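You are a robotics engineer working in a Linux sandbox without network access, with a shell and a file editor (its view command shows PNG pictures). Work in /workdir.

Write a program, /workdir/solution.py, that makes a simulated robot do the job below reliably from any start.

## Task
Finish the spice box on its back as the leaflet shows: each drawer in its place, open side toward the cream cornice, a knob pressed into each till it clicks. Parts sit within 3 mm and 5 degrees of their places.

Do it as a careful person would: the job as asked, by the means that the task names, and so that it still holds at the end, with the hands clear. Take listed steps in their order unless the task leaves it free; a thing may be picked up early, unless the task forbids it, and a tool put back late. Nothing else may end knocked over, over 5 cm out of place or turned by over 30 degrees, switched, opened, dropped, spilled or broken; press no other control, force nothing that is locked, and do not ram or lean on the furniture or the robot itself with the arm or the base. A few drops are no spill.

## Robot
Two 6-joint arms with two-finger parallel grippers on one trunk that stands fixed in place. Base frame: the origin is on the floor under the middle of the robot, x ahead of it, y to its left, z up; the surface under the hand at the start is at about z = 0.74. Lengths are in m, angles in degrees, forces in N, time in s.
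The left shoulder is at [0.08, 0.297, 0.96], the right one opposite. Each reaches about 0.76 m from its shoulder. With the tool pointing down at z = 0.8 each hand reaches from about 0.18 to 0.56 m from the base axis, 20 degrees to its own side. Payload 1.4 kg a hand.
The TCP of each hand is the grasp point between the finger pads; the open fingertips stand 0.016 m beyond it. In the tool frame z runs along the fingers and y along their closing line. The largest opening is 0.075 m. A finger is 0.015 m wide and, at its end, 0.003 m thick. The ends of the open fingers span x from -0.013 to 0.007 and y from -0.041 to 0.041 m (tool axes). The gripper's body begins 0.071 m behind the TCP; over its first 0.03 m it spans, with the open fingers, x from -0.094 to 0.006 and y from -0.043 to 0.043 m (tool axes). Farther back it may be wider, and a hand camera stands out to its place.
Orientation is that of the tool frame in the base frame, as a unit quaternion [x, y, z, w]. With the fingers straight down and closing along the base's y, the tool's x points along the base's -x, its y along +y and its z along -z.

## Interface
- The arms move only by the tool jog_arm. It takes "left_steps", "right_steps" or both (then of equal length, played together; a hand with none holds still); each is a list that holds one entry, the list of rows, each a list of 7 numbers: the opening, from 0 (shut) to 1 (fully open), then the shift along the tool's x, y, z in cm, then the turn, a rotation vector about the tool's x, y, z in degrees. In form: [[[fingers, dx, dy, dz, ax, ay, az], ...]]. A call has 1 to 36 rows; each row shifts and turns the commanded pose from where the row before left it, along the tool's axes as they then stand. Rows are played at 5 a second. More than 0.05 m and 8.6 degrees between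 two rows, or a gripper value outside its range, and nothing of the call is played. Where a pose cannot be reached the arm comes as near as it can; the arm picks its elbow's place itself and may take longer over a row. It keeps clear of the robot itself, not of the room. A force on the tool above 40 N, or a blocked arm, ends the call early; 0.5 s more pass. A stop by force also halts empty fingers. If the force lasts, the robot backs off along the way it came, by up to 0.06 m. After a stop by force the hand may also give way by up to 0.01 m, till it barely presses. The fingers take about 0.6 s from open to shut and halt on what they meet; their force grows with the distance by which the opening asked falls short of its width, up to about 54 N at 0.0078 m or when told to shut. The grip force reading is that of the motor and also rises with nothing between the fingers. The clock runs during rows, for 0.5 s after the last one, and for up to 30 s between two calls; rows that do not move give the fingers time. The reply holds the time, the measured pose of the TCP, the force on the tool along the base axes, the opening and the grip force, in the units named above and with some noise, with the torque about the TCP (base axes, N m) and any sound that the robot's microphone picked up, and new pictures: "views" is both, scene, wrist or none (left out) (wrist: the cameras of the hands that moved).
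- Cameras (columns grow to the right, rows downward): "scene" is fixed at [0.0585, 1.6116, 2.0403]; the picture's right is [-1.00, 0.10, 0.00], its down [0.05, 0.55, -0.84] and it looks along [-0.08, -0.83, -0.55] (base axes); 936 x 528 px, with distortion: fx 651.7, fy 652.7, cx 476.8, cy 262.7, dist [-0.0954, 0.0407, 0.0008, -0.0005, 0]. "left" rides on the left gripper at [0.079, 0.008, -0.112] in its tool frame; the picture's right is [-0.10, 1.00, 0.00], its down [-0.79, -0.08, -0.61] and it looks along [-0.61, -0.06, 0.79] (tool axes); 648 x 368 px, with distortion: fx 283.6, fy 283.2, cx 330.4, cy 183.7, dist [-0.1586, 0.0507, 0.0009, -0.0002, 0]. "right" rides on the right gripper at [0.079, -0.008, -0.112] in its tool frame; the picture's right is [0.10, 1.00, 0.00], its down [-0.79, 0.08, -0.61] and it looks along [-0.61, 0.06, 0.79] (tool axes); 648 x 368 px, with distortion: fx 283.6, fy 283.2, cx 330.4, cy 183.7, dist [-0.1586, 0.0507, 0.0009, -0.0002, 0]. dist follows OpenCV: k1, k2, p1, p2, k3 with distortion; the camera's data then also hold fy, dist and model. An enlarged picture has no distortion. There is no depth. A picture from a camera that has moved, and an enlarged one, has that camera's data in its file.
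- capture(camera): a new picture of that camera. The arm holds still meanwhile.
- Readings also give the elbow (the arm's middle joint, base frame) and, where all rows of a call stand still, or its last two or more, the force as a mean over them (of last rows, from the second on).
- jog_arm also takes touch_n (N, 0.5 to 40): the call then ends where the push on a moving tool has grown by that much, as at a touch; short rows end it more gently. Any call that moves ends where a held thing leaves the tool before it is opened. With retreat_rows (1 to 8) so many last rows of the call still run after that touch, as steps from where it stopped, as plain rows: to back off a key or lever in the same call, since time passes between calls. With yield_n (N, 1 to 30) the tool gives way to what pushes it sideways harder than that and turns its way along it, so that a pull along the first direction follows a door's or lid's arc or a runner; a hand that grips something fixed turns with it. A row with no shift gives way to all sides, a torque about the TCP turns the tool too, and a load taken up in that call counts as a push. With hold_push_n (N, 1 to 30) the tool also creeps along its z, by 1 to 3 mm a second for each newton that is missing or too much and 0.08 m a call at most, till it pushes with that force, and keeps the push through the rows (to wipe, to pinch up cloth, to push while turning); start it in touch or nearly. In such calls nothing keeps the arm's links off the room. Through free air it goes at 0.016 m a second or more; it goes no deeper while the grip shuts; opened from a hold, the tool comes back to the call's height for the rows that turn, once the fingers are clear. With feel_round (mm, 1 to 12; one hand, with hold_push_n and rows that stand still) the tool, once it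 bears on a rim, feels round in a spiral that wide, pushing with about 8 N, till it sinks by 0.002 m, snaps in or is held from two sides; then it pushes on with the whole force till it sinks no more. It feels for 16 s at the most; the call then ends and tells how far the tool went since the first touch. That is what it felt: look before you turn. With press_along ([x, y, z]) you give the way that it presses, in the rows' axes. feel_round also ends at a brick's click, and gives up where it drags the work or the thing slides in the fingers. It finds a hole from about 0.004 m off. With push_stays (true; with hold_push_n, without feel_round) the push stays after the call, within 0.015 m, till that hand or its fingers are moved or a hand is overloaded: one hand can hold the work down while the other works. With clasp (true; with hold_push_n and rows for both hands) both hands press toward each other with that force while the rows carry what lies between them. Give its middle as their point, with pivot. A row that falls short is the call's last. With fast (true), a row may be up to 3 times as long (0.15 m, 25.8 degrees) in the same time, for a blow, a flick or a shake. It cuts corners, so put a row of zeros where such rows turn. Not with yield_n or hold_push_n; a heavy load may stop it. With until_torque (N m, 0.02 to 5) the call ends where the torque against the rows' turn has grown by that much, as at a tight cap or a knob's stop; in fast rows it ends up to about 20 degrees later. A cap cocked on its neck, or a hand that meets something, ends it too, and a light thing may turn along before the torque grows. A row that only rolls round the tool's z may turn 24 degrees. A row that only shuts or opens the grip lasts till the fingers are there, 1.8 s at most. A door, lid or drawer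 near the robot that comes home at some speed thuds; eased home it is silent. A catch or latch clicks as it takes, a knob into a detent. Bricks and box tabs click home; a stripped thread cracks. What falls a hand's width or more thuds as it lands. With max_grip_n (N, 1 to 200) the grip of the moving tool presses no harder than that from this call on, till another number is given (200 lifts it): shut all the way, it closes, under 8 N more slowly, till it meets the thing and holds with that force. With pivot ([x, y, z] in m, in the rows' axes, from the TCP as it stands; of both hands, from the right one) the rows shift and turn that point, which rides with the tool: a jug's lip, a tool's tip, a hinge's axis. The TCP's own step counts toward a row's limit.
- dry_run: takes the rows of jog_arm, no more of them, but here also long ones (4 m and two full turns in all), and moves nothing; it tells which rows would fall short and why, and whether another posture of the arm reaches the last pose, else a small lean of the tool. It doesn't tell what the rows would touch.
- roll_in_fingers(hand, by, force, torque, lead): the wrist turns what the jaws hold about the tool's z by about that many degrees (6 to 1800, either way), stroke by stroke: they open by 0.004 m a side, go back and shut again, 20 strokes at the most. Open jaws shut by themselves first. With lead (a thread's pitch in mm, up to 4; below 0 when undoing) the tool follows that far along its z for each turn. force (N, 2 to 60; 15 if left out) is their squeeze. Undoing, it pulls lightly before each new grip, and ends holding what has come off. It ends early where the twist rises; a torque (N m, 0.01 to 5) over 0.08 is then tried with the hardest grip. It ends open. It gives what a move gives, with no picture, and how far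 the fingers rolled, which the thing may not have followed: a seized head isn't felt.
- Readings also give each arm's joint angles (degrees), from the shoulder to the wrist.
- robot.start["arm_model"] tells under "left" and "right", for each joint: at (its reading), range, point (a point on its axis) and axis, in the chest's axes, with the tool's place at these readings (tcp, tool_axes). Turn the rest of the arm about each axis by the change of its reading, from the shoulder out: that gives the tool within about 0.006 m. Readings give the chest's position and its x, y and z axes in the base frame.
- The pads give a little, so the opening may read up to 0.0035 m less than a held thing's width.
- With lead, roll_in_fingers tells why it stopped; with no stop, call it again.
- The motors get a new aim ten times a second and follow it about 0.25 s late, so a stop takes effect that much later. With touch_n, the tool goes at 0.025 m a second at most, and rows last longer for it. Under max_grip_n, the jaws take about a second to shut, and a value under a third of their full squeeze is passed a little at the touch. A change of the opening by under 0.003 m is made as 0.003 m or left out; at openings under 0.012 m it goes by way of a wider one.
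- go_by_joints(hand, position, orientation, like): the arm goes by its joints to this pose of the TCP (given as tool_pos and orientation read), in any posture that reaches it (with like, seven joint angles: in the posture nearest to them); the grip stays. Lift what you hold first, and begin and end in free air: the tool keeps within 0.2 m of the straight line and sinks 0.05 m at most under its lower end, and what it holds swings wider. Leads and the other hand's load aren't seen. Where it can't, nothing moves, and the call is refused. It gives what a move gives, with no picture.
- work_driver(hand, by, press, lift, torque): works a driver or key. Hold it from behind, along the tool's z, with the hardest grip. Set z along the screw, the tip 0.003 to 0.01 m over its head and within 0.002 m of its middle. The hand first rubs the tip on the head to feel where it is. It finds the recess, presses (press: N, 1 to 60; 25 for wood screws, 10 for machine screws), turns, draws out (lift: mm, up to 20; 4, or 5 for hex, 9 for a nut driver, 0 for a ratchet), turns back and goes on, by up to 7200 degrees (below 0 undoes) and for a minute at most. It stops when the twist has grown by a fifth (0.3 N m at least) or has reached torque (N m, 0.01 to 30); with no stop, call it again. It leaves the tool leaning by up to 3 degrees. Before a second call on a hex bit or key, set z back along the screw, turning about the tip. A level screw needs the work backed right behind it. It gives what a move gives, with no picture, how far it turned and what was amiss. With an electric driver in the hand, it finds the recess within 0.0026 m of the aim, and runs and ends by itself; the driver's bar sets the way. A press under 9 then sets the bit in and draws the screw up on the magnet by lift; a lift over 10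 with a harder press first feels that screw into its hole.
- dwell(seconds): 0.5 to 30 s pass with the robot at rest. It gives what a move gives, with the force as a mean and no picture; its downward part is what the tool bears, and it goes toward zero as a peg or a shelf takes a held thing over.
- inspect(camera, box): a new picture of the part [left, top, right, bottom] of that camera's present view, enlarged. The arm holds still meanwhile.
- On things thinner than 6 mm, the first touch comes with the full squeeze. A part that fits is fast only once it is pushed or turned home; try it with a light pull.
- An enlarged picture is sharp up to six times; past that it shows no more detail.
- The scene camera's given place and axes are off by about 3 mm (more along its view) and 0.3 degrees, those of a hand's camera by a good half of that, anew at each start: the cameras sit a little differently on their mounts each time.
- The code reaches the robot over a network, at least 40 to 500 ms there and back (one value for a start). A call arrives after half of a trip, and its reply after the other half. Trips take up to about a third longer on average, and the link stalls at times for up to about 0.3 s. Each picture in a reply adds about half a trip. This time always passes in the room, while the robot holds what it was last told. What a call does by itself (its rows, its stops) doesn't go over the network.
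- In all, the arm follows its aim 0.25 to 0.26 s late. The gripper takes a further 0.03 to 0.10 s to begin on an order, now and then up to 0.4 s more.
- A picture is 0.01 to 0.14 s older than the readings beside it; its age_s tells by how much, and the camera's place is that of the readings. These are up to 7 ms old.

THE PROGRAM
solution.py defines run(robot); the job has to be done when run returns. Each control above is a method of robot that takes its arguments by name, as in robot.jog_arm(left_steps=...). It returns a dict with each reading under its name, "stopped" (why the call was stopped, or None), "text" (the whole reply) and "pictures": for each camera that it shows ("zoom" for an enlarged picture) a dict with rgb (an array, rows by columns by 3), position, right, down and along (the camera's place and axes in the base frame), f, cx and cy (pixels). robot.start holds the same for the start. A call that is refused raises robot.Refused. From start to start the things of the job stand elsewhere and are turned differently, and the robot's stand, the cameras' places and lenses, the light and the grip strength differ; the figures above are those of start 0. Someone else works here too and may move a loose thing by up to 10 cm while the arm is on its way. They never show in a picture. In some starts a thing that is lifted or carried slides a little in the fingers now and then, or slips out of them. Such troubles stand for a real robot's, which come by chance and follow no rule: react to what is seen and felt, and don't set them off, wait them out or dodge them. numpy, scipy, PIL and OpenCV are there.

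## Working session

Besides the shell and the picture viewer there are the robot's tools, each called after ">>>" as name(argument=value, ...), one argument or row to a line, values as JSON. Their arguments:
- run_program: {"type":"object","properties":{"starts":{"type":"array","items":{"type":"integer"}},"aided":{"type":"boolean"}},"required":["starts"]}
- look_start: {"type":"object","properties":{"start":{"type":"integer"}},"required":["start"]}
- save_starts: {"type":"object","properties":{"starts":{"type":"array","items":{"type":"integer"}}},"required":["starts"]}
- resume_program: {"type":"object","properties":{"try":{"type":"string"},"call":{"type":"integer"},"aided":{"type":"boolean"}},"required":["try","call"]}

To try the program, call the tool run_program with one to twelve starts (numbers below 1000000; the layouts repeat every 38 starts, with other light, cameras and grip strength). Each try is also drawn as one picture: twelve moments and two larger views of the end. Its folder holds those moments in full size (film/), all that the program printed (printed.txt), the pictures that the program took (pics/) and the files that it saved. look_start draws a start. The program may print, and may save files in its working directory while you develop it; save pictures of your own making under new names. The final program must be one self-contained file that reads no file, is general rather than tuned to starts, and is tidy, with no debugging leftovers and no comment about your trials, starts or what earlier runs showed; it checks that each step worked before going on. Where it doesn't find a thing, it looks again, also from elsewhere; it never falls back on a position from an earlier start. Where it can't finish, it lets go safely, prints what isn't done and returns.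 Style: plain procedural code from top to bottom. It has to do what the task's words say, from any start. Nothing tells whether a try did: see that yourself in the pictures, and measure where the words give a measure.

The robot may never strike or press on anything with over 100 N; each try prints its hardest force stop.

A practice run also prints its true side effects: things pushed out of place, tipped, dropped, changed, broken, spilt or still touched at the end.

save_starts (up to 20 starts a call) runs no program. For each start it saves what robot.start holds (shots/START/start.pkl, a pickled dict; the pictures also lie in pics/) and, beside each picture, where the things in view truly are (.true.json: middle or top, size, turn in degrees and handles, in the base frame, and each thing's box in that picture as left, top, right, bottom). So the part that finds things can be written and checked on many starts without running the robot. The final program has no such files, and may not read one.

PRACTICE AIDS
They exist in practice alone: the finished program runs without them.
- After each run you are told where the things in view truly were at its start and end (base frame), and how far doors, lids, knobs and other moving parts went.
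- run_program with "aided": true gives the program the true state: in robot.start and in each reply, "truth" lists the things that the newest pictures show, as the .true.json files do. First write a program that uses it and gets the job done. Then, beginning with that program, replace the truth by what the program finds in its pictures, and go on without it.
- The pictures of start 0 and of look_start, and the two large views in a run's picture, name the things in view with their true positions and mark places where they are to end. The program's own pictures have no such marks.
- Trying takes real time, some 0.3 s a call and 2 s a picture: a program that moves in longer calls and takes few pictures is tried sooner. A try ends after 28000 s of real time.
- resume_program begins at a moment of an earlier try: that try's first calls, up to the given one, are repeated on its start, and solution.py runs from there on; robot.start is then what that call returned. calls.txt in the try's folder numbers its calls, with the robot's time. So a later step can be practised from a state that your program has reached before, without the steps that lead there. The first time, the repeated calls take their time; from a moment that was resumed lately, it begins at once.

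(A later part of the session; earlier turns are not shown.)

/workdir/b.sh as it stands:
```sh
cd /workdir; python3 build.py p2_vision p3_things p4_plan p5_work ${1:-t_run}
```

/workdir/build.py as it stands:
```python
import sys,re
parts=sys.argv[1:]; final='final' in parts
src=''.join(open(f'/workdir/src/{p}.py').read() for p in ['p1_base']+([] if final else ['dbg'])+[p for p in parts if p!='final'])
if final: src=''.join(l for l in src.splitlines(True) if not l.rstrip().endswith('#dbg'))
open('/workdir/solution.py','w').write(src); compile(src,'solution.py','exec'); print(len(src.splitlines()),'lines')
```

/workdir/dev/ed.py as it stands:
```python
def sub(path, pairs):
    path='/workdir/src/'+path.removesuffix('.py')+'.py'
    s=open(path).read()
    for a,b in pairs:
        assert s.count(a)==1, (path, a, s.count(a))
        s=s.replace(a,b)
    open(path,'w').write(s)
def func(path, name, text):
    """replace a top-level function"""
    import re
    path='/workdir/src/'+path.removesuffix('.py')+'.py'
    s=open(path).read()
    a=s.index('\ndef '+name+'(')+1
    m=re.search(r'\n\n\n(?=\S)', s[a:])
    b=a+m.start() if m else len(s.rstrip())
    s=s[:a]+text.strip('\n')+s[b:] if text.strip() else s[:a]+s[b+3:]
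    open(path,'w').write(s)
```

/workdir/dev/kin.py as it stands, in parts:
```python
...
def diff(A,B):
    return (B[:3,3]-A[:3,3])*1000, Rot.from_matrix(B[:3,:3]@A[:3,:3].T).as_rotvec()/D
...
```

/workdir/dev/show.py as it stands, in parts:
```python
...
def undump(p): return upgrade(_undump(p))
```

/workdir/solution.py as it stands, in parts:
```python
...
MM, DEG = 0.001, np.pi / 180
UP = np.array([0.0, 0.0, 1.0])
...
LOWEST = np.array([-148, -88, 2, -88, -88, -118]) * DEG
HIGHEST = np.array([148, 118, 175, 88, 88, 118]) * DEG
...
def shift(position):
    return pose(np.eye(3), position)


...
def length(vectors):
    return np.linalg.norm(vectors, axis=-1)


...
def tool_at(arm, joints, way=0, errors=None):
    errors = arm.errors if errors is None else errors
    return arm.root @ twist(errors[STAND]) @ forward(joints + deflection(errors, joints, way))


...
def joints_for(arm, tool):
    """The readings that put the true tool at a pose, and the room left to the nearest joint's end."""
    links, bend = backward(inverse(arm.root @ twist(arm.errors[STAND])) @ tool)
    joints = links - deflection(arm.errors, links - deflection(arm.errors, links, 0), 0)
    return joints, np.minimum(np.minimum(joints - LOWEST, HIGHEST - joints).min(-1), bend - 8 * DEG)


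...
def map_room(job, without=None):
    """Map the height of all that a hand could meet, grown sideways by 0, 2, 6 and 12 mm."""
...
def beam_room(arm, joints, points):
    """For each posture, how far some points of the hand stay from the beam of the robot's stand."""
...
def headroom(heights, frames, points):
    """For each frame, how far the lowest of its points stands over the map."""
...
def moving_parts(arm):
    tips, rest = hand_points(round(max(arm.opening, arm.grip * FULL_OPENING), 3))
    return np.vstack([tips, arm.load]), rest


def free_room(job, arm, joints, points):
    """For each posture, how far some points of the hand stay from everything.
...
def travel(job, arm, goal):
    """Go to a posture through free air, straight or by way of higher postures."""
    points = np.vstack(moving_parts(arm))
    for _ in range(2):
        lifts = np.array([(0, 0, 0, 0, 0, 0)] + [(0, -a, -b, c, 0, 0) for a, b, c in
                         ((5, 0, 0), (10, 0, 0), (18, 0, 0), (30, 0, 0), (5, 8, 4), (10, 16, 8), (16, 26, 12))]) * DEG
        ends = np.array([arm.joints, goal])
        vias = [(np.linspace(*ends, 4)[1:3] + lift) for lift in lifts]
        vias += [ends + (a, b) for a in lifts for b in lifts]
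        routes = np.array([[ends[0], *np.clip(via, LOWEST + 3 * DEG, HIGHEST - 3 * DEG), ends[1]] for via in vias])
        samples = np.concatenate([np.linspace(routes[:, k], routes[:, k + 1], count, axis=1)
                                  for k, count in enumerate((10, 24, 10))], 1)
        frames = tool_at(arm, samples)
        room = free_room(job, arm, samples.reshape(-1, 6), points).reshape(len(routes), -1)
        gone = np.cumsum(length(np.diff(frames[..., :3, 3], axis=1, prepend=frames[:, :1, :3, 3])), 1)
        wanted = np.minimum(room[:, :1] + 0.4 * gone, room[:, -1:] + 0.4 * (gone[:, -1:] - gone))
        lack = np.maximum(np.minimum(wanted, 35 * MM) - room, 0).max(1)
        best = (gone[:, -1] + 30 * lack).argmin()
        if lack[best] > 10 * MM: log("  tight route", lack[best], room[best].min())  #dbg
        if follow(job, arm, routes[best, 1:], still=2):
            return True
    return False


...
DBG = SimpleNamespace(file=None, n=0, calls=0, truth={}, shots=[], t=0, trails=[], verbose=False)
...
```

```bash
cd /workdir/dev; cat > tr2.py <<'EOF'
from show import *
import solution as S
S.DBG.file=open('/dev/null','w')
def routes_of(job,arm,goal,vertical):
    points=np.vstack(moving_parts(arm))
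    lifts = np.array([(0, 0, 0, 0, 0, 0)] + [(0, -a, -b, c, 0, 0) for a, b, c in ((5, 0, 0), (10, 0, 0), (18, 0, 0), (30, 0, 0), (5, 8, 4), (10, 16, 8), (16, 26, 12))]) * DEG
    ends=np.array([arm.joints,goal]); vias=[(np.linspace(*ends,4)[1:3]+lift) for lift in lifts]
    highs=[]
    for end in ends:
        up,slack=joints_for(arm,shift(np.outer((35,70,110),UP*MM))@tool_at(arm,end))
        highs.append(np.vstack([end+lifts,up[(slack>-15*DEG)&vertical]]))
    vias+=list(itertools.product(*highs))
    routes = np.array([[ends[0], *np.clip(via, LOWEST + 3 * DEG, HIGHEST - 3 * DEG), ends[1]] for via in vias])
    samples = np.concatenate([np.linspace(routes[:, k], routes[:, k + 1], count, axis=1) for k, count in enumerate((10, 24, 10))], 1)
    frames = tool_at(arm, samples)
    room = free_room(job, arm, samples.reshape(-1, 6), points).reshape(len(routes), -1)
    gone = np.cumsum(length(np.diff(frames[..., :3, 3], axis=1, prepend=frames[:, :1, :3, 3])), 1)
    wanted = np.minimum(room[:, :1] + 0.4 * gone, room[:, -1:] + 0.4 * (gone[:, -1:] - gone))
    lack = np.maximum(np.minimum(wanted, 35 * MM) - room, 0).max(1)
    best = (gone[:, -1] + 30 * lack).argmin()
    k=room[best].argmin()
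    real=[headroom(job.heights[m],frames[best],points).min()/MM for m in (0,2,6,12)]
    return f'lack {lack[best]/MM:.0f} room min {room[best].min()/MM:.0f} at {k} ends {room[best,0]/MM:.0f} {room[best,-1]/MM:.0f} heads {np.round(real)} beam {beam_room(arm,samples[best],points).min()/MM:.0f} len {gone[best,-1]:.2f}'
for s,n in ((12,536),(22,473),(22,553),(48,473)):
    run=f'../runs/029_start{s}'; job=undump(f'{run}/d{n}.pkl'); f=sorted(g for g in glob.glob(run+'/s/*.pkl') if int(g[-8:-4])>n)[0]; d=pickle.load(open(f,'rb'))
    arm=[a for a in job.arms if a.name==d['hand']][0]; arm.grip=1.0; map_room(job)
    for v in (False,True):
        t=time.process_time(); print(s,n,arm is job.active,v,routes_of(job,arm,d['joints'],v),f'{time.process_time()-t:.2f}s')
EOF
python3 tr2.py
```

```text
12 536 True False lack 37 room min -2 at 41 ends 37 38 heads [38. 38. 11. -2.] beam 100 len 0.27 0.09s
12 536 True True lack 0 room min 37 at 0 ends 37 38 heads [38. 38. 37. 37.] beam 100 len 0.24 0.12s
22 473 True False lack 29 room min -1 at 41 ends 44 15 heads [32. 15. 15. -1.] beam 15 len 0.36 0.14s
22 473 True True lack 3 room min 15 at 43 ends 44 15 heads [36. 36. 29. 26.] beam 15 len 0.37 0.24s
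22 553 True False lack 0 room min -10 at 43 ends 44 -10 heads [ 26.  26.  26. -10.] beam 82 len 0.43 0.11s
22 553 True True lack 0 room min -10 at 43 ends 44 -10 heads [ 26.  26.  26. -10.] beam 82 len 0.43 0.23s
48 473 True False lack 0 room min 26 at 43 ends 40 26 heads [26. 26. 26. 26.] beam 64 len 0.34 0.08s
48 473 True True lack 0 room min 26 at 43 ends 40 26 heads [26. 26. 26. 26.] beam 64 len 0.32 0.17s
```

```bash
cd /workdir/dev; cat > e30.py <<'EOF'
from ed import *
sub('p1_base',[("""    points = np.vstack(moving_parts(arm))
    for _ in range(2):
        lifts = np.array([(0, 0, 0, 0, 0, 0)] + [(0, -a, -b, c, 0, 0) for a, b, c in
                         ((5, 0, 0), (10, 0, 0), (18, 0, 0), (30, 0, 0), (5, 8, 4), (10, 16, 8), (16, 26, 12))]) * DEG
        ends = np.array([arm.joints, goal])
        vias = [(np.linspace(*ends, 4)[1:3] + lift) for lift in lifts]
        vias += [ends + (a, b) for a in lifts for b in lifts]
""","""    points = np.vstack(moving_parts(arm))
    lifts = np.array([(0, -a, -b, c, 0, 0) for a, b, c in ((0, 0, 0), (5, 0, 0), (10, 0, 0), (18, 0, 0), (30, 0, 0),
                                                           (5, 8, 4), (10, 16, 8), (16, 26, 12))]) * DEG
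    for _ in range(2):
        ends = np.array([arm.joints, goal])
        above = joints_for(arm, shift(np.outer((35, 70, 110), MM * UP)) @ tool_at(arm, ends)[:, None])[0]
        highs = [np.vstack([end + lifts, high[high[:, 2] > 30 * DEG]]) for end, high in zip(ends, above)]
        vias = [np.linspace(*ends, 4)[1:3] + lift for lift in lifts] + list(itertools.product(*highs))
""")])
EOF
python3 e30.py; cd ..; bash b.sh p6_run; cd dev; time python3 fuzz.py 3 029_start44 0.05 2>&1 | tail -5; grep -c tight /tmp/fz/log3.txt; cd ..; python3 build.py p2_vision p3_things p4_plan p5_work p6_run final; cp solution.py /tmp/final.py; python3 dev/lint.py /tmp/final.py | grep -v "unused local"; bash b.sh p6_run
```

```text
2357 lines
865 1151.4000000001247 391 MB 168 s cpu
seed 3 done 865
1
2357 lines
real	2m35.924s
user	2m45.016s
sys	0m2.739s
Traceback (most recent call last):
  File "/workdir/build.py", line 5, in <module>
    open('/workdir/solution.py','w').write(src); compile(src,'solution.py','exec'); print(len(src.splitlines()),'lines')
                                                 ~~~~~~~^^^^^^^^^^^^^^^^^^^^^^^^^^
  File "solution.py", line 362
    arm.aim = backward(here)[0]
    ^^^
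IndentationError: expected an indented block after 'except' statement on line 361
Traceback (most recent call last):
  File "/workdir/dev/lint.py", line 3, in <module>
    top=symtable.symtable(src,'s','exec')
  File "s", line 362
    arm.aim = backward(here)[0]
    ^^^
IndentationError: expected an indented block after 'except' statement on line 361
```

```bash
cd /workdir/src; ls; wc -l p*.py dbg.py; cat build.py; cat b.sh; grep -n "#dbg" p*.py | wc -l
```

```text
dbg.py
p1_base.py
p2_vision.py
p3_things.py
p4_plan.py
p5_work.py
p6_run.py
t_feel.py
t_ilc.py
t_knob.py
t_meas.py
t_probe.py
t_res.py
t_run.py
t_step.py
t_survey.py
t_tilt.py
   517 p1_base.py
   360 p2_vision.py
   447 p3_things.py
   218 p4_plan.py
   743 p5_work.py
    29 p6_run.py
    43 dbg.py
  2357 total
40cat: build.py: No such file or directory
cat: b.sh: No such file or directory
```

```bash
cd /workdir/src; cat p1_base.py
```

```text
"""Finish the spice box: seven drawers into their cells, then a knob pressed into each.

Places are kept in the box's frame: the origin is the middle of its face, x points to the cornice and z up.
Each arm first learns its own errors from pictures of the box; all else is then measured with the hand cameras.
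"""
import functools
import itertools
from types import SimpleNamespace

import cv2
import numpy as np
from scipy.spatial.transform import Rotation

MM, DEG = 0.001, np.pi / 180
UP = np.array([0.0, 0.0, 1.0])
TIME_LIMIT = 4500
TIME_LIMIT = 2800  #dbg

# The work: sizes of the parts, and the cell that the leaflet gives to each drawer.
FACE_HEIGHT, BOARD, TABLE = 0.825, -76 * MM, -85 * MM
CELLS = {"blue": (27.5, 82.5), "teal": (27.5, 27.5), "green": (27.5, -27.5), "yellow": (27.5, -82.5),
         "purple": (-27.5, 73.33), "orange": (-27.5, 0.0), "cream": (-27.5, -73.33)}
CARCASS = np.array([(-61, -116, -76), (61, 116, 0)]) * MM
CORNICE = np.array([(61, -124, -76), (70, 124, 8)]) * MM
CREST = np.array([(70, -110, -76), (101, 110, -55)]) * MM
FEET = np.array([(-74, -112, -76), (-61, 112, -4)]) * MM
RACK = np.array([(-160, -170, -76), (-130, 170, -64)]) * MM
PLANK = np.array([(-195, -400, -85), (135, 400, -76)]) * MM
KNOB_SEAT, KNOB_LEAN, PEG_END, DRAWER_FOOT = 14.5 * MM, 76 * DEG, -24.5 * MM * UP, -70 * MM * UP
AREA = np.array([(-230, -540), (220, 540)]) * MM

# The arms: joint ranges, the wrist's place in the tool frame, and how far each joint trails and jumps.
SHOULDERS = {"left": (0.06, 0.3, 0.96), "right": (0.06, -0.3, 0.96)}
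BEAM = np.array([(-0.2, -0.435, 0.795), (0.16, 0.435, 0.86)])
WRIST = np.array([-44.0, 0.0, -166.2]) * MM
LOWEST = np.array([-148, -88, 2, -88, -88, -118]) * DEG
HIGHEST = np.array([148, 118, 175, 88, 88, 118]) * DEG
TRAIL = np.array([0.42, 1.6, 1.0, 1.35, 1.2, 1.0]) * DEG
USUAL_TRAILS = np.array([(-0.35, -0.1, -0.3, -1.3, -1.1, -1.0), (0.35, 0.5, -0.2, 1.3, 1.1, 1.0)]) * DEG
TRAILS_PER_LOAD = np.array([(0, -0.2, -0.18, -0.3, 0, 0), (0, 0.09, 0.19, 0, 0, 0)]) * DEG
JUMP = np.array([0.35, 0.55, 0.6, 0.5, 0.45, 0.35]) * DEG
STIFFNESS = np.array([80.0, 80, 80, 10, 10, 10])
# Under a light pull a joint gives by these shares of it: at once, and over five seconds.
FLEX, CREEP = np.array([0.4, 0.05, 0.12, 0.12, 0.04, 0.08]), np.array([0.35, 0.04, 0.1, 0.04, 0.01, 0.02])
EASE = 0.55 * TRAIL * (FLEX + CREEP)
NUDGES = np.vstack([np.zeros(6), np.eye(6) * 1e-5])
ROW_UNITS = np.r_[[DEG] * 3, [10 * MM] * 3]
FULL_OPENING, PAD, FINGERTIP = 75 * MM, np.array([-2.5, 0, 9.5]) * MM, np.array([-2.5, 0, 16]) * MM

# An arm's errors: joint offsets, sag per N m, gear play, the stand's place and the camera's seat.
OFFSET, SAG, PLAY, STAND, SEAT = (slice(k, k + 6) for k in range(0, 30, 6))
ERROR_UNITS = np.r_[[DEG] * 21, [MM] * 3, [DEG] * 3, [MM] * 3]
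USUAL_ERRORS = ERROR_UNITS * np.r_[[0] * 6, 0, 0.055, 0.02, 0.35, 0.55, 0, -0.14, -0.05, -0.02, -0.08, -0.13, -0.1,
                                   0, -0.9, 0, 0, 0, 0, [0] * 6]
ERROR_SPREAD = ERROR_UNITS * np.r_[0.5, 0.4, 0.6, 4, 1.5, 2.5, 0.01, 0.02, 0.03, 0.15, 0.2, 0.01, [0.03] * 6,
                                   0.2, 0.3, 1, 40, 40, 10, 0.17, 0.17, 0.17, 1.7, 1.7, 3]
VIEW_SCATTER = np.diag(np.r_[[0.1 * DEG] * 3, [0.4 * MM] * 3] ** 2)


# ---------------------------------------------------------------- poses

def pose(rotation, position):
    shape = np.broadcast_shapes(np.shape(rotation)[:-2], np.shape(position)[:-1])
    out = np.zeros(shape + (4, 4))
    out[..., :3, :3], out[..., :3, 3], out[..., 3, 3] = rotation, position, 1
    return out


def shift(position):
    return pose(np.eye(3), position)


def turn(axis, angle):
    vector = np.multiply.outer(angle, np.eye(3)["xyz".index(axis)])
    return twist(np.concatenate([vector, 0 * vector], -1))


def twist(motion):
    """The pose for a rotation vector followed by a position."""
    motion = np.asarray(motion, float)
    rotation = Rotation.from_rotvec(motion[..., :3].reshape(-1, 3)).as_matrix()
    return pose(rotation.reshape(motion.shape[:-1] + (3, 3)), motion[..., 3:])


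def untwist(frame):
    vector = Rotation.from_matrix(frame[..., :3, :3].reshape(-1, 3, 3)).as_rotvec()
    return np.concatenate([vector.reshape(frame.shape[:-2] + (3,)), frame[..., :3, 3]], -1)


def inverse(frame):
    back = np.swapaxes(frame[..., :3, :3], -1, -2)
    return pose(back, -(back @ frame[..., :3, 3:])[..., 0])


def carried(frame, points):
    """Points of a frame (or of each of several frames) in the outer frame."""
    origin = frame[..., :3, 3] if np.ndim(points) == 1 else frame[..., None, :3, 3]
    return points @ np.swapaxes(frame[..., :3, :3], -1, -2) + origin


def length(vectors):
    return np.linalg.norm(vectors, axis=-1)


def unit(vectors):
    return vectors / np.maximum(length(vectors), 1e-12)[..., None]


def corners(block):
    return np.array(list(itertools.product(*np.transpose(block))))


def grown(block, margin):
    return block + np.array([[-margin], [margin]])


def lattice(low, high, step):
    axes = [np.linspace(a, b, int(np.ceil((b - a) / step)) + 1) for a, b in zip(low, high)]
    return np.stack(np.meshgrid(*axes, indexing="ij"), -1).reshape(-1, len(axes))


def crossed(points, eye, block):
    """Whether a block lies between the points and the eye."""
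    way = np.where(abs(eye - points) < 1e-9, 1e-9, eye - points)
    low, high = (block[0] + 0.3 * MM - points) / way, (block[1] - 0.3 * MM - points) / way
    enter, leave = np.minimum(low, high).max(-1), np.maximum(low, high).min(-1)
    return (leave > np.maximum(enter, 0)) & (enter < 1)


# ---------------------------------------------------------------- the arm's geometry and its errors

def forward(joints):
    """The tool's pose, seen from the shoulder."""
    swing, upper, elbow, wrist, side, roll = (joints[..., k, None] for k in range(6))
    outward = np.concatenate([np.cos(swing), np.sin(swing), 0 * swing], -1)
    pitch = upper + elbow + wrist
    links = [np.sin(a) * outward + np.cos(a) * UP
             for a in (upper, upper + elbow - 13.76 * DEG, pitch, pitch + np.pi / 2)]
    centre = 0.02 * outward + 0.264 * links[0] + 0.2522 * links[1] + 0.074 * links[2]
    z = np.cos(side) * links[2] + np.sin(side) * np.cross(UP, outward)
    x = np.cos(roll) * links[3] + np.sin(roll) * np.cross(z, links[3])
    rotation = np.stack([x, np.cross(z, x), z], -1)
    return pose(rotation, centre - rotation @ WRIST)


def backward(tool):
    """The joints for a pose seen from the shoulder, and how far the elbow is from being stretched."""
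    centre, x, z = carried(tool, WRIST), tool[..., :3, 0], tool[..., :3, 2]
    swing = np.arctan2(centre[..., 1], centre[..., 0])
    cos, sin = np.cos(swing), np.sin(swing)
    pitch = np.arctan2(z[..., 0] * cos + z[..., 1] * sin, z[..., 2]) % (2 * np.pi)
    side = np.arcsin(np.clip(z[..., 1] * cos - z[..., 0] * sin, -1, 1))
    unrolled = np.stack([np.cos(pitch) * cos, np.cos(pitch) * sin, -np.sin(pitch)], -1)
    roll = np.arctan2((x * np.cross(z, unrolled)).sum(-1), (x * unrolled).sum(-1))
    out = length(centre[..., :2]) - 0.02 - 0.074 * np.sin(pitch)
    high = centre[..., 2] - 0.074 * np.cos(pitch)
    bend = np.arccos(np.clip((out ** 2 + high ** 2 - 0.264 ** 2 - 0.2522 ** 2) / (2 * 0.264 * 0.2522), -1, 1))
    upper = np.arctan2(out, high) - np.arctan2(0.2522 * np.sin(bend), 0.264 + 0.2522 * np.cos(bend))
    elbow = bend + 13.76 * DEG
    return np.stack([swing, upper, elbow, pitch - upper - elbow, side, roll], -1), bend


def gravity(joints):
    """The torque of the arm's weight on each joint."""
    upper, elbow, wrist, side = (joints[..., k] for k in range(1, 5))
    pitch = upper + elbow + wrist
    on_wrist = np.sin(pitch) * (1.0 + 0.52 * np.cos(side))
    on_elbow = on_wrist + 5.2 * np.sin(upper + elbow - 13.76 * DEG)
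    return np.stack([0 * side, on_elbow + 8.3 * np.sin(upper), on_elbow, on_wrist,
                     0.52 * np.sin(side) * np.cos(pitch), 0 * side], -1)


def deflection(errors, joints, way):
    """How far the links stand from where the motors read."""
    return errors[OFFSET] + errors[SAG] * gravity(joints) + errors[PLAY] * way


def tool_at(arm, joints, way=0, errors=None):
    errors = arm.errors if errors is None else errors
    return arm.root @ twist(errors[STAND]) @ forward(joints + deflection(errors, joints, way))


def tool_now(arm):
    return tool_at(arm, arm.joints, arm.way)


def camera_at(arm, joints, way=0, errors=None):
    errors = arm.errors if errors is None else errors
    return tool_at(arm, joints, way, errors) @ arm.mount @ twist(errors[SEAT])


def joints_for(arm, tool):
    """The readings that put the true tool at a pose, and the room left to the nearest joint's end."""
    links, bend = backward(inverse(arm.root @ twist(arm.errors[STAND])) @ tool)
    joints = links - deflection(arm.errors, links - deflection(arm.errors, links, 0), 0)
    return joints, np.minimum(np.minimum(joints - LOWEST, HIGHEST - joints).min(-1), bend - 8 * DEG)


def error_slopes(arm, joints, way):
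    """How the camera's pose changes with each of the arm's errors."""
    back = inverse(camera_at(arm, joints, way))
    return np.stack([untwist(camera_at(arm, joints, way, arm.errors + step) @ back) / 1e-6
                     for step in np.eye(30) * 1e-6], -1)


def camera_doubt(arm, joints, way=0):
    slopes = error_slopes(arm, joints, way)
    return slopes @ arm.doubt @ np.swapaxes(slopes, -1, -2) + VIEW_SCATTER


def calibrate(arm):
    """Fit the arm's errors to all its sights of the box."""
    joints, way, seen, weight = (np.array(column) for column in zip(*arm.sights))
    for _ in range(4):
        miss = untwist(seen @ inverse(camera_at(arm, joints, way)))
        slopes = error_slopes(arm, joints, way)
        trust = weight / (1 + np.einsum("ni,nij,nj->n", miss, weight, miss) / 30)[:, None, None]
        pull = np.swapaxes(slopes, 1, 2) @ trust
        arm.doubt = np.linalg.inv((pull @ slopes).sum(0) + np.diag(ERROR_SPREAD ** -2))
        arm.errors = arm.errors + arm.doubt @ ((pull @ miss[..., None]).sum(0)[:, 0]
                                               + (USUAL_ERRORS - arm.errors) / ERROR_SPREAD ** 2)


# ---------------------------------------------------------------- the hand's shape and what is in its way

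def hand_parts(opening):
    """Convex parts of the gripper in the tool frame: fingertips, finger roots, their slides and the body."""
    tip = [(3, 16, 3), (-8, 16, 3), (6, 6, 4), (-14, 8, 4), (8, -10, 7), (-25, -10, 7)]
    root = [(8, -10, 7), (-25, -10, 7), (11, -44, 22), (-46, -44, 22)]
    slide = [(11, -44, 22), (-94, -52, 22), (13, -75, 24), (-94, -75, 24)]
    parts = [np.array([(x * MM, side * (opening / 2 + outer * thick * MM), z * MM) for x, z, thick in shape
                       for outer in (0, 1)]) for shape in (tip, root, slide) for side in (1, -1)]
    return parts + [corners(np.array([(-94, -43, -90), (10, 43, -66)]) * MM)]


@functools.cache
def hand_points(opening):
    """Points on the hand's surface: those of the fingertips, and those of all the rest."""
    parts = hand_parts(opening)
    spans = [np.linspace(a, b, count) for part, count in zip(parts, (3, 3, 3, 3, 6, 6, 6))
             for a, b in itertools.combinations(part, 2)]
    points = np.vstack(spans)
    points = points[np.unique(np.round(points / (5 * MM)), axis=0, return_index=True)[1]]
    points = points[(points[:, 2] > -67 * MM) | (points[:, 0] > 9 * MM) | (abs(points[:, 1]) > 42 * MM)]
    ring = np.array([(np.cos(a), np.sin(a), 0) for a in np.arange(8) * np.pi / 4])
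    camera = np.array([(x, y, z) for x, z in ((90, -96), (104, -112), (88, -126), (74, -108)) for y in (-19, 0, 19)])
    rest = [points[points[:, 2] < -11 * MM], camera * MM, np.linspace((10, 0, -108), (70, 0, -108), 4) * MM,
            WRIST + 55 * MM * ring, WRIST + 32 * MM * ring + 50 * MM * UP]
    return points[points[:, 2] >= -11 * MM], np.vstack(rest)


def map_cells(points):
    return (np.clip((points[..., 0] + 0.7) / (2 * MM) + 0.5, 0, 599).astype(np.int32),
            np.clip((points[..., 1] + 0.9) / (2 * MM) + 0.5, 0, 899).astype(np.int32))


def raise_map(heights, points, top=None):
    """Raise the map to a solid's top all over its footprint."""
    patch = np.zeros(heights.shape, np.uint8)
    cv2.fillConvexPoly(patch, cv2.convexHull(np.column_stack(map_cells(points)[::-1])), 1)
    np.maximum(heights, points[:, 2].max() if top is None else top, out=heights, where=patch > 0)


def map_room(job, without=None):
    """Map the height of all that a hand could meet, grown sideways by 0, 2, 6 and 12 mm."""
    heights = np.full((600, 900), TABLE, np.float32)
    body = np.array([grown(BEAM, -25 * MM), [(-0.2, -0.07, 0), (0.05, 0.07, 2)], [(0, 0.24, 0), (0.12, 0.36, 1.0)],
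                     [(0, -0.36, 0), (0.12, -0.24, 1.0)]])
    box = CARCASS, CORNICE, CREST, FEET
    for frame, blocks in ((np.eye(4), box), (job.board, (PLANK, RACK)), (job.arms[0].body, body)):
        for block in blocks:
            raise_map(heights, carried(frame, corners(block)))
    x, y = np.meshgrid(np.arange(600) * 2 * MM - 0.7, np.arange(900) * 2 * MM - 0.9, indexing="ij")
    x, y, _ = carried(inverse(job.leaflet), np.dstack([x, y, 0 * x])).transpose(2, 0, 1)
    sheet = (abs(y) < (0.22 if job.surveyed else 0.35)) & (x < 0.25)
    np.maximum(heights, TABLE + np.minimum(2 * (x + 5 * MM), 0.275), out=heights, where=sheet)
    if not job.surveyed:
        raise_map(heights, np.c_[corners(AREA), np.zeros(4)])
    for thing in job.drawers + job.knobs:
        if thing is not without and thing.pose is not None:
            for part in thing.shape.solids:
                raise_map(heights, carried(thing.pose, part))
    job.heights = {margin: cv2.dilate(heights, cv2.getStructuringElement(cv2.MORPH_ELLIPSE, (margin + 1,) * 2))
                   for margin in (0, 2, 6, 12)}


def beside_beam(arm, joints):
    """The tool's poses in the robot's base frame: the true ones, and those by which the robot guards itself."""
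    return np.array([inverse(arm.body) @ tool_at(arm, joints), shift(arm.shoulder) @ forward(joints)])


def beam_room(arm, joints, points):
    """For each posture, how far some points of the hand stay from the beam of the robot's stand."""
    frames, room = beside_beam(arm, joints).astype(np.float32), np.full(len(joints), 0.1)
    near = np.nonzero((frames[1, :, 0, 3] < 0.42) & (frames[1, :, 2, 3] < 0.97))[0]
    for part in np.array_split(near, len(near) // 1500 + 1):
        placed = carried(frames[:, part], points.astype(np.float32))
        room[part] = length(placed - np.clip(placed, *BEAM.astype(np.float32))).min((0, 2))
    return room


def raised(arm, tools, height, tips):
    """Poses some height above others, and so far out from the beam that the fingertips can pass it."""
    placed = carried(beside_beam(arm, joints_for(arm, tools)[0]), tips)
    beneath = (placed[..., 2] < BEAM[1, 2]) & (abs(placed[..., 1]) < BEAM[1, 1] + 15 * MM)
    out = np.clip(beneath * (BEAM[1, 0] + 10 * MM - placed[..., 0]), 0, 25 * MM).max((0, -1))
    return shift(np.multiply.outer(height, UP) + np.multiply.outer(out, arm.body[:3, 0])) @ tools


def headroom(heights, frames, points):
    """For each frame, how far the lowest of its points stands over the map."""
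    out = np.empty(len(frames))
    for k in range(0, len(frames), 4000):
        placed = carried(frames[k:k + 4000].astype(np.float32), points.astype(np.float32))
        out[k:k + 4000] = (placed[..., 2] - heights[map_cells(placed)]).min(-1)
    return out


# ---------------------------------------------------------------- moving an arm

def new_arm(name, start):
    arm = SimpleNamespace(name=name, shoulder=np.array(SHOULDERS[name]), errors=USUAL_ERRORS.copy(),
                          doubt=np.diag(ERROR_SPREAD ** 2), sights=[], way=np.zeros(6), joints=None,
                          trails=USUAL_TRAILS.copy(), grip=1.0, load=np.zeros((0, 3)), snaps=0)
    read(arm, start)
    side = 1 if name == "right" else -1
    arm.mount = pose(Rotation.from_matrix([[0.0975 * side, -0.7871, -0.6091], [0.9952, 0.0771 * side, 0.0597 * side],
                                           [0, -0.612, 0.7909]]).as_matrix(), (0.079, -0.00775 * side, -0.11235))
    arm.root = shift(arm.shoulder - (0.44, -0.06, FACE_HEIGHT))
    arm.lens_bias = start["pictures"][name]["position"] - arm.shoulder - (forward(arm.joints) @ arm.mount)[:3, 3]
    arm.aim = arm.joints.copy()
    return arm


def read(arm, reply):
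    """Take the joints from the tool's reading and the dials together, and follow the play in their gears."""
    rotation = Rotation.from_quat(reply[arm.name + "_orientation"]).as_matrix()
    told = pose(rotation, np.array(reply[arm.name + "_tool_pos"]) - arm.shoulder)
    side = 1 if arm.name == "right" else -1
    dials = np.array(reply[arm.name + "_joint angles"])[[0, 1, 3, 4, 5, 6]] - (0, 0, 0, 0, 90, 0)
    dials = dials * (side, 1, 1, 1, -side, side) * DEG
    misses = untwist(inverse(told) @ forward(dials + NUDGES)) * (1, 1, 1, 15, 15, 15)
    slopes = (misses[1:] - misses[0]) / 1e-5
    joints = dials - np.linalg.solve(slopes @ slopes.T + np.eye(6), slopes @ misses[0])
    if arm.joints is not None:
        arm.way = np.clip(arm.way + (joints - arm.joints) / (0.15 * DEG), -1, 1)
    arm.joints, arm.opening, arm.time = joints, reply[arm.name + "_gripper_width"], reply["time"]
    arm.snaps += any(sound in line for line in reply["text"].splitlines() if line.startswith("heard")
                     for sound in ("snap", "click"))
    arm.force, arm.text = np.array(reply[arm.name + "_ft_force"]), reply["text"]  #dbg


def overdue(job):
    return max(arm.time for arm in job.arms) > TIME_LIMIT


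def regain_aim(job, arm):
    """Make the commanded pose known again by sending the arm to where it is."""
    here = forward(np.clip(arm.joints, LOWEST + DEG, HIGHEST - DEG))
    try:
        read(arm, job.robot.go_by_joints(hand=arm.name, position=(here[:3, 3] + arm.shoulder).tolist(),
                                         orientation=Rotation.from_matrix(here[:3, :3]).as_quat().tolist()))
    except job.robot.Refused:
        log("regain refused")  #dbg
    arm.aim = backward(here)[0]


def play(job, arm, aims, grip=None, still=1, pace=1.0):
    """Send the joints' aim through some postures. Tells whether all rows were played."""
    arm.grip = arm.grip if grip is None else float(np.clip(grip, 0, 1))
    path = [arm.aim]
    for aim in np.clip(np.reshape(aims, (-1, 6)), LOWEST + 0.3 * DEG, HIGHEST - 0.3 * DEG):
        frames = forward(np.linspace(path[-1], aim, 21))
        steps = untwist(inverse(frames[:-1]) @ frames[1:])
        count = 20 * max(length(steps[:, 3:]).max() / (40 * MM), length(steps[:, :3]).max() / (7.5 * DEG)) / pace
        path += list(np.linspace(path[-1], aim, max(int(np.ceil(count)), 1) + 1)[1:])
    commanded, rows = forward(arm.aim), []
    for frame in forward(np.array(path))[1:]:
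        step = np.round(untwist(inverse(commanded) @ frame) / ROW_UNITS, 2)
        commanded = commanded @ twist(step * ROW_UNITS)
        rows.append([arm.grip, *np.roll(step, 3).tolist()])
    rows += [[arm.grip] + [0.0] * 6] * still
    for k in range(0, len(rows), 36):
        try:
            reply = job.robot.jog_arm(**{arm.name + "_steps": [rows[k:k + 36]]})
        except job.robot.Refused:
            log("  REFUSED", rows[k:k + 36])  #dbg
            regain_aim(job, arm)
            return False
        read(arm, reply)
        trace(job, arm, reply)  #dbg
        if reply["stopped"] or "out of reach" in reply["text"]:
            arm.halted = carried(tool_now(arm), PAD)
            regain_aim(job, arm)
            return False
    arm.aim = backward(commanded)[0]
    return True


def trail(arm, joints, way):
    """How far each joint trails its aim when it moves one way."""
    trails = arm.trails + TRAILS_PER_LOAD * gravity(joints)
    return np.where(way > 0, trails[1], trails[0])


def bearing(arm, tip, force):
    """How far the joints' aims must lead for a point of the tool to push with a force."""
    points = carried(tool_at(arm, arm.joints + NUDGES), tip)
    return (points[1:] - points[0]) @ force / 1e-5 / STIFFNESS


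def follow(job, arm, postures, pace=1.0, push=None, still=1):
    """Bring the joints through some postures, each aim leading by what its joint trails and by a push."""
    aims, last = [], arm.joints
    for posture in np.reshape(postures, (-1, 6)):
        lead = trail(arm, posture, posture - last) * (abs(posture - last) > 0.02 * DEG)
        aims += [last + lead] * (len(aims) == 0) + [posture + lead]
        before, last = last, posture
    if push is not None:
        return play(job, arm, aims + push, pace=pace, still=still)
    done = play(job, arm, aims, pace=pace, still=still)
    surprise = arm.aim - arm.joints - lead
    if done: DBG.trails.append((arm.name, arm.joints, last - before, arm.aim - arm.joints, pace, len(arm.load)))  #dbg
    telling = done & ((np.arange(6) > 0) | (pace < 0.5))
    arm.trails += 0.22 * np.clip(surprise, -TRAIL, TRAIL) * telling * [last - before < -DEG, last - before > DEG]
    return done


def settle(job, arm, goal, tip, within, lean, gap=0.0, tries=12):
    """Bring a point of the tool to its place in a goal pose, or a gap above it on the shoulder's arc through it.

    A joint that has far to go is made to jump; the others creep under a pull too light to break them loose.
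    Gives the miss that is left, as a multiple of the one allowed.
    """
    weights = 1 / np.r_[[lean] * 3, within, within, 0.6 * gap or within]
    pull, stuck = np.zeros(6), np.zeros(6)
    for attempt in range(tries + 1):
        frames = tool_at(arm, arm.joints + NUDGES, arm.way)
        frames = np.concatenate([frames, goal[None]])
        changes = np.c_[untwist(frames[1:] @ inverse(frames[0]))[:, :3],
                        carried(frames[1:], tip) - carried(frames[0], tip)]
        if gap:
            changes[:, :5] -= np.outer(changes[:, 5] / changes[1, 5], changes[1, :5])
            changes[6, 5] += gap
        slopes, miss = (changes[:6] * weights).T / 1e-5, changes[6] * weights
        off = max(length(miss[:3]), length(miss[3:5]), abs(miss[5]))
        if off < 1 or attempt == tries:
            log("  settle", attempt, changes[6] / np.r_[[DEG] * 3, [MM] * 3])  #dbg
            return off
        step = np.linalg.solve(slopes.T @ slopes + np.diag(0.02 / EASE ** 2), slopes.T @ miss)
        way = np.sign(step)
        step -= arm.errors[PLAY] * (way - arm.way) * (abs(step) > 0.03 * DEG)
        lead, jumping, before = trail(arm, arm.joints, way), abs(step) > 0.65 * JUMP, arm.joints
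        pull = np.clip((step + FLEX * pull) / (FLEX + CREEP), -0.55 * TRAIL, 0.55 * TRAIL) * ~jumping.any()
        stuck *= jumping & (way == np.sign(stuck))
        if not play(job, arm, before + pull + (step + lead + stuck) * jumping, still=1 if jumping.any() else 24):
            break
        if DBG.verbose: log("     ", changes[6] / np.r_[[DEG] * 3, [MM] * 3], step / DEG, jumping * 1, (arm.joints - before) / DEG)  #dbg
        stuck = np.where(abs(arm.joints - before) < 0.4 * JUMP, stuck + 0.6 * JUMP * way, 0)
    return np.inf


def moving_parts(arm):
    tips, rest = hand_points(round(max(arm.opening, arm.grip * FULL_OPENING), 3))
    return np.vstack([tips, arm.load]), rest


def free_room(job, arm, joints, points):
    """For each posture, how far some points of the hand stay from everything.

    While there are loose drawers, which someone may move, all room below their tops counts as scant.
    """
    tools = tool_at(arm, joints)
    room = np.minimum(headroom(job.heights[12], tools, points), beam_room(arm, joints, points))
    if all(drawer.done for drawer in job.drawers):
        return room
    lowest = (tools[:, 2, :3] @ points.T).min(1) + tools[:, 2, 3]
    return np.minimum(room, np.interp(lowest, (-0.08, 0, 1), (6 * MM, 12 * MM, 1)))


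def travel(job, arm, goal):
    """Go to a posture through free air, straight or by way of higher postures."""
    points = np.vstack(moving_parts(arm))
    lifts = np.array([(0, -a, -b, c, 0, 0) for a, b, c in ((0, 0, 0), (5, 0, 0), (10, 0, 0), (18, 0, 0), (30, 0, 0),
                                                           (5, 8, 4), (10, 16, 8), (16, 26, 12))]) * DEG
    for _ in range(2):
        ends = np.array([arm.joints, goal])
        above = joints_for(arm, shift(np.outer((35, 70, 110), MM * UP)) @ tool_at(arm, ends)[:, None])[0]
        highs = [np.vstack([end + lifts, high[high[:, 2] > 30 * DEG]]) for end, high in zip(ends, above)]
        vias = [np.linspace(*ends, 4)[1:3] + lift for lift in lifts] + list(itertools.product(*highs))
        routes = np.array([[ends[0], *np.clip(via, LOWEST + 3 * DEG, HIGHEST - 3 * DEG), ends[1]] for via in vias])
        samples = np.concatenate([np.linspace(routes[:, k], routes[:, k + 1], count, axis=1)
                                  for k, count in enumerate((10, 24, 10))], 1)
        frames = tool_at(arm, samples)
        room = free_room(job, arm, samples.reshape(-1, 6), points).reshape(len(routes), -1)
        gone = np.cumsum(length(np.diff(frames[..., :3, 3], axis=1, prepend=frames[:, :1, :3, 3])), 1)
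        wanted = np.minimum(room[:, :1] + 0.4 * gone, room[:, -1:] + 0.4 * (gone[:, -1:] - gone))
        lack = np.maximum(np.minimum(wanted, 35 * MM) - room, 0).max(1)
        best = (gone[:, -1] + 30 * lack).argmin()
        if lack[best] > 10 * MM: log("  tight route", lack[best], room[best].min())  #dbg
        if follow(job, arm, routes[best, 1:], still=2):
            return True
    return False


def park(job, arm):
    side = np.sign(arm.shoulder[1])
    if abs(arm.joints[0] - side * 45 * DEG) > 5 * DEG or tool_now(arm)[2, 3] < 0.17:
        travel(job, arm, np.array([side * 45, 0, 88, 72, 0, 0]) * DEG)


def use(job, arm):
    """Clear the table's air for one arm."""
    if job.active is not arm:
        park(job, job.active)
        regain_aim(job, arm)
    job.active = arm
```

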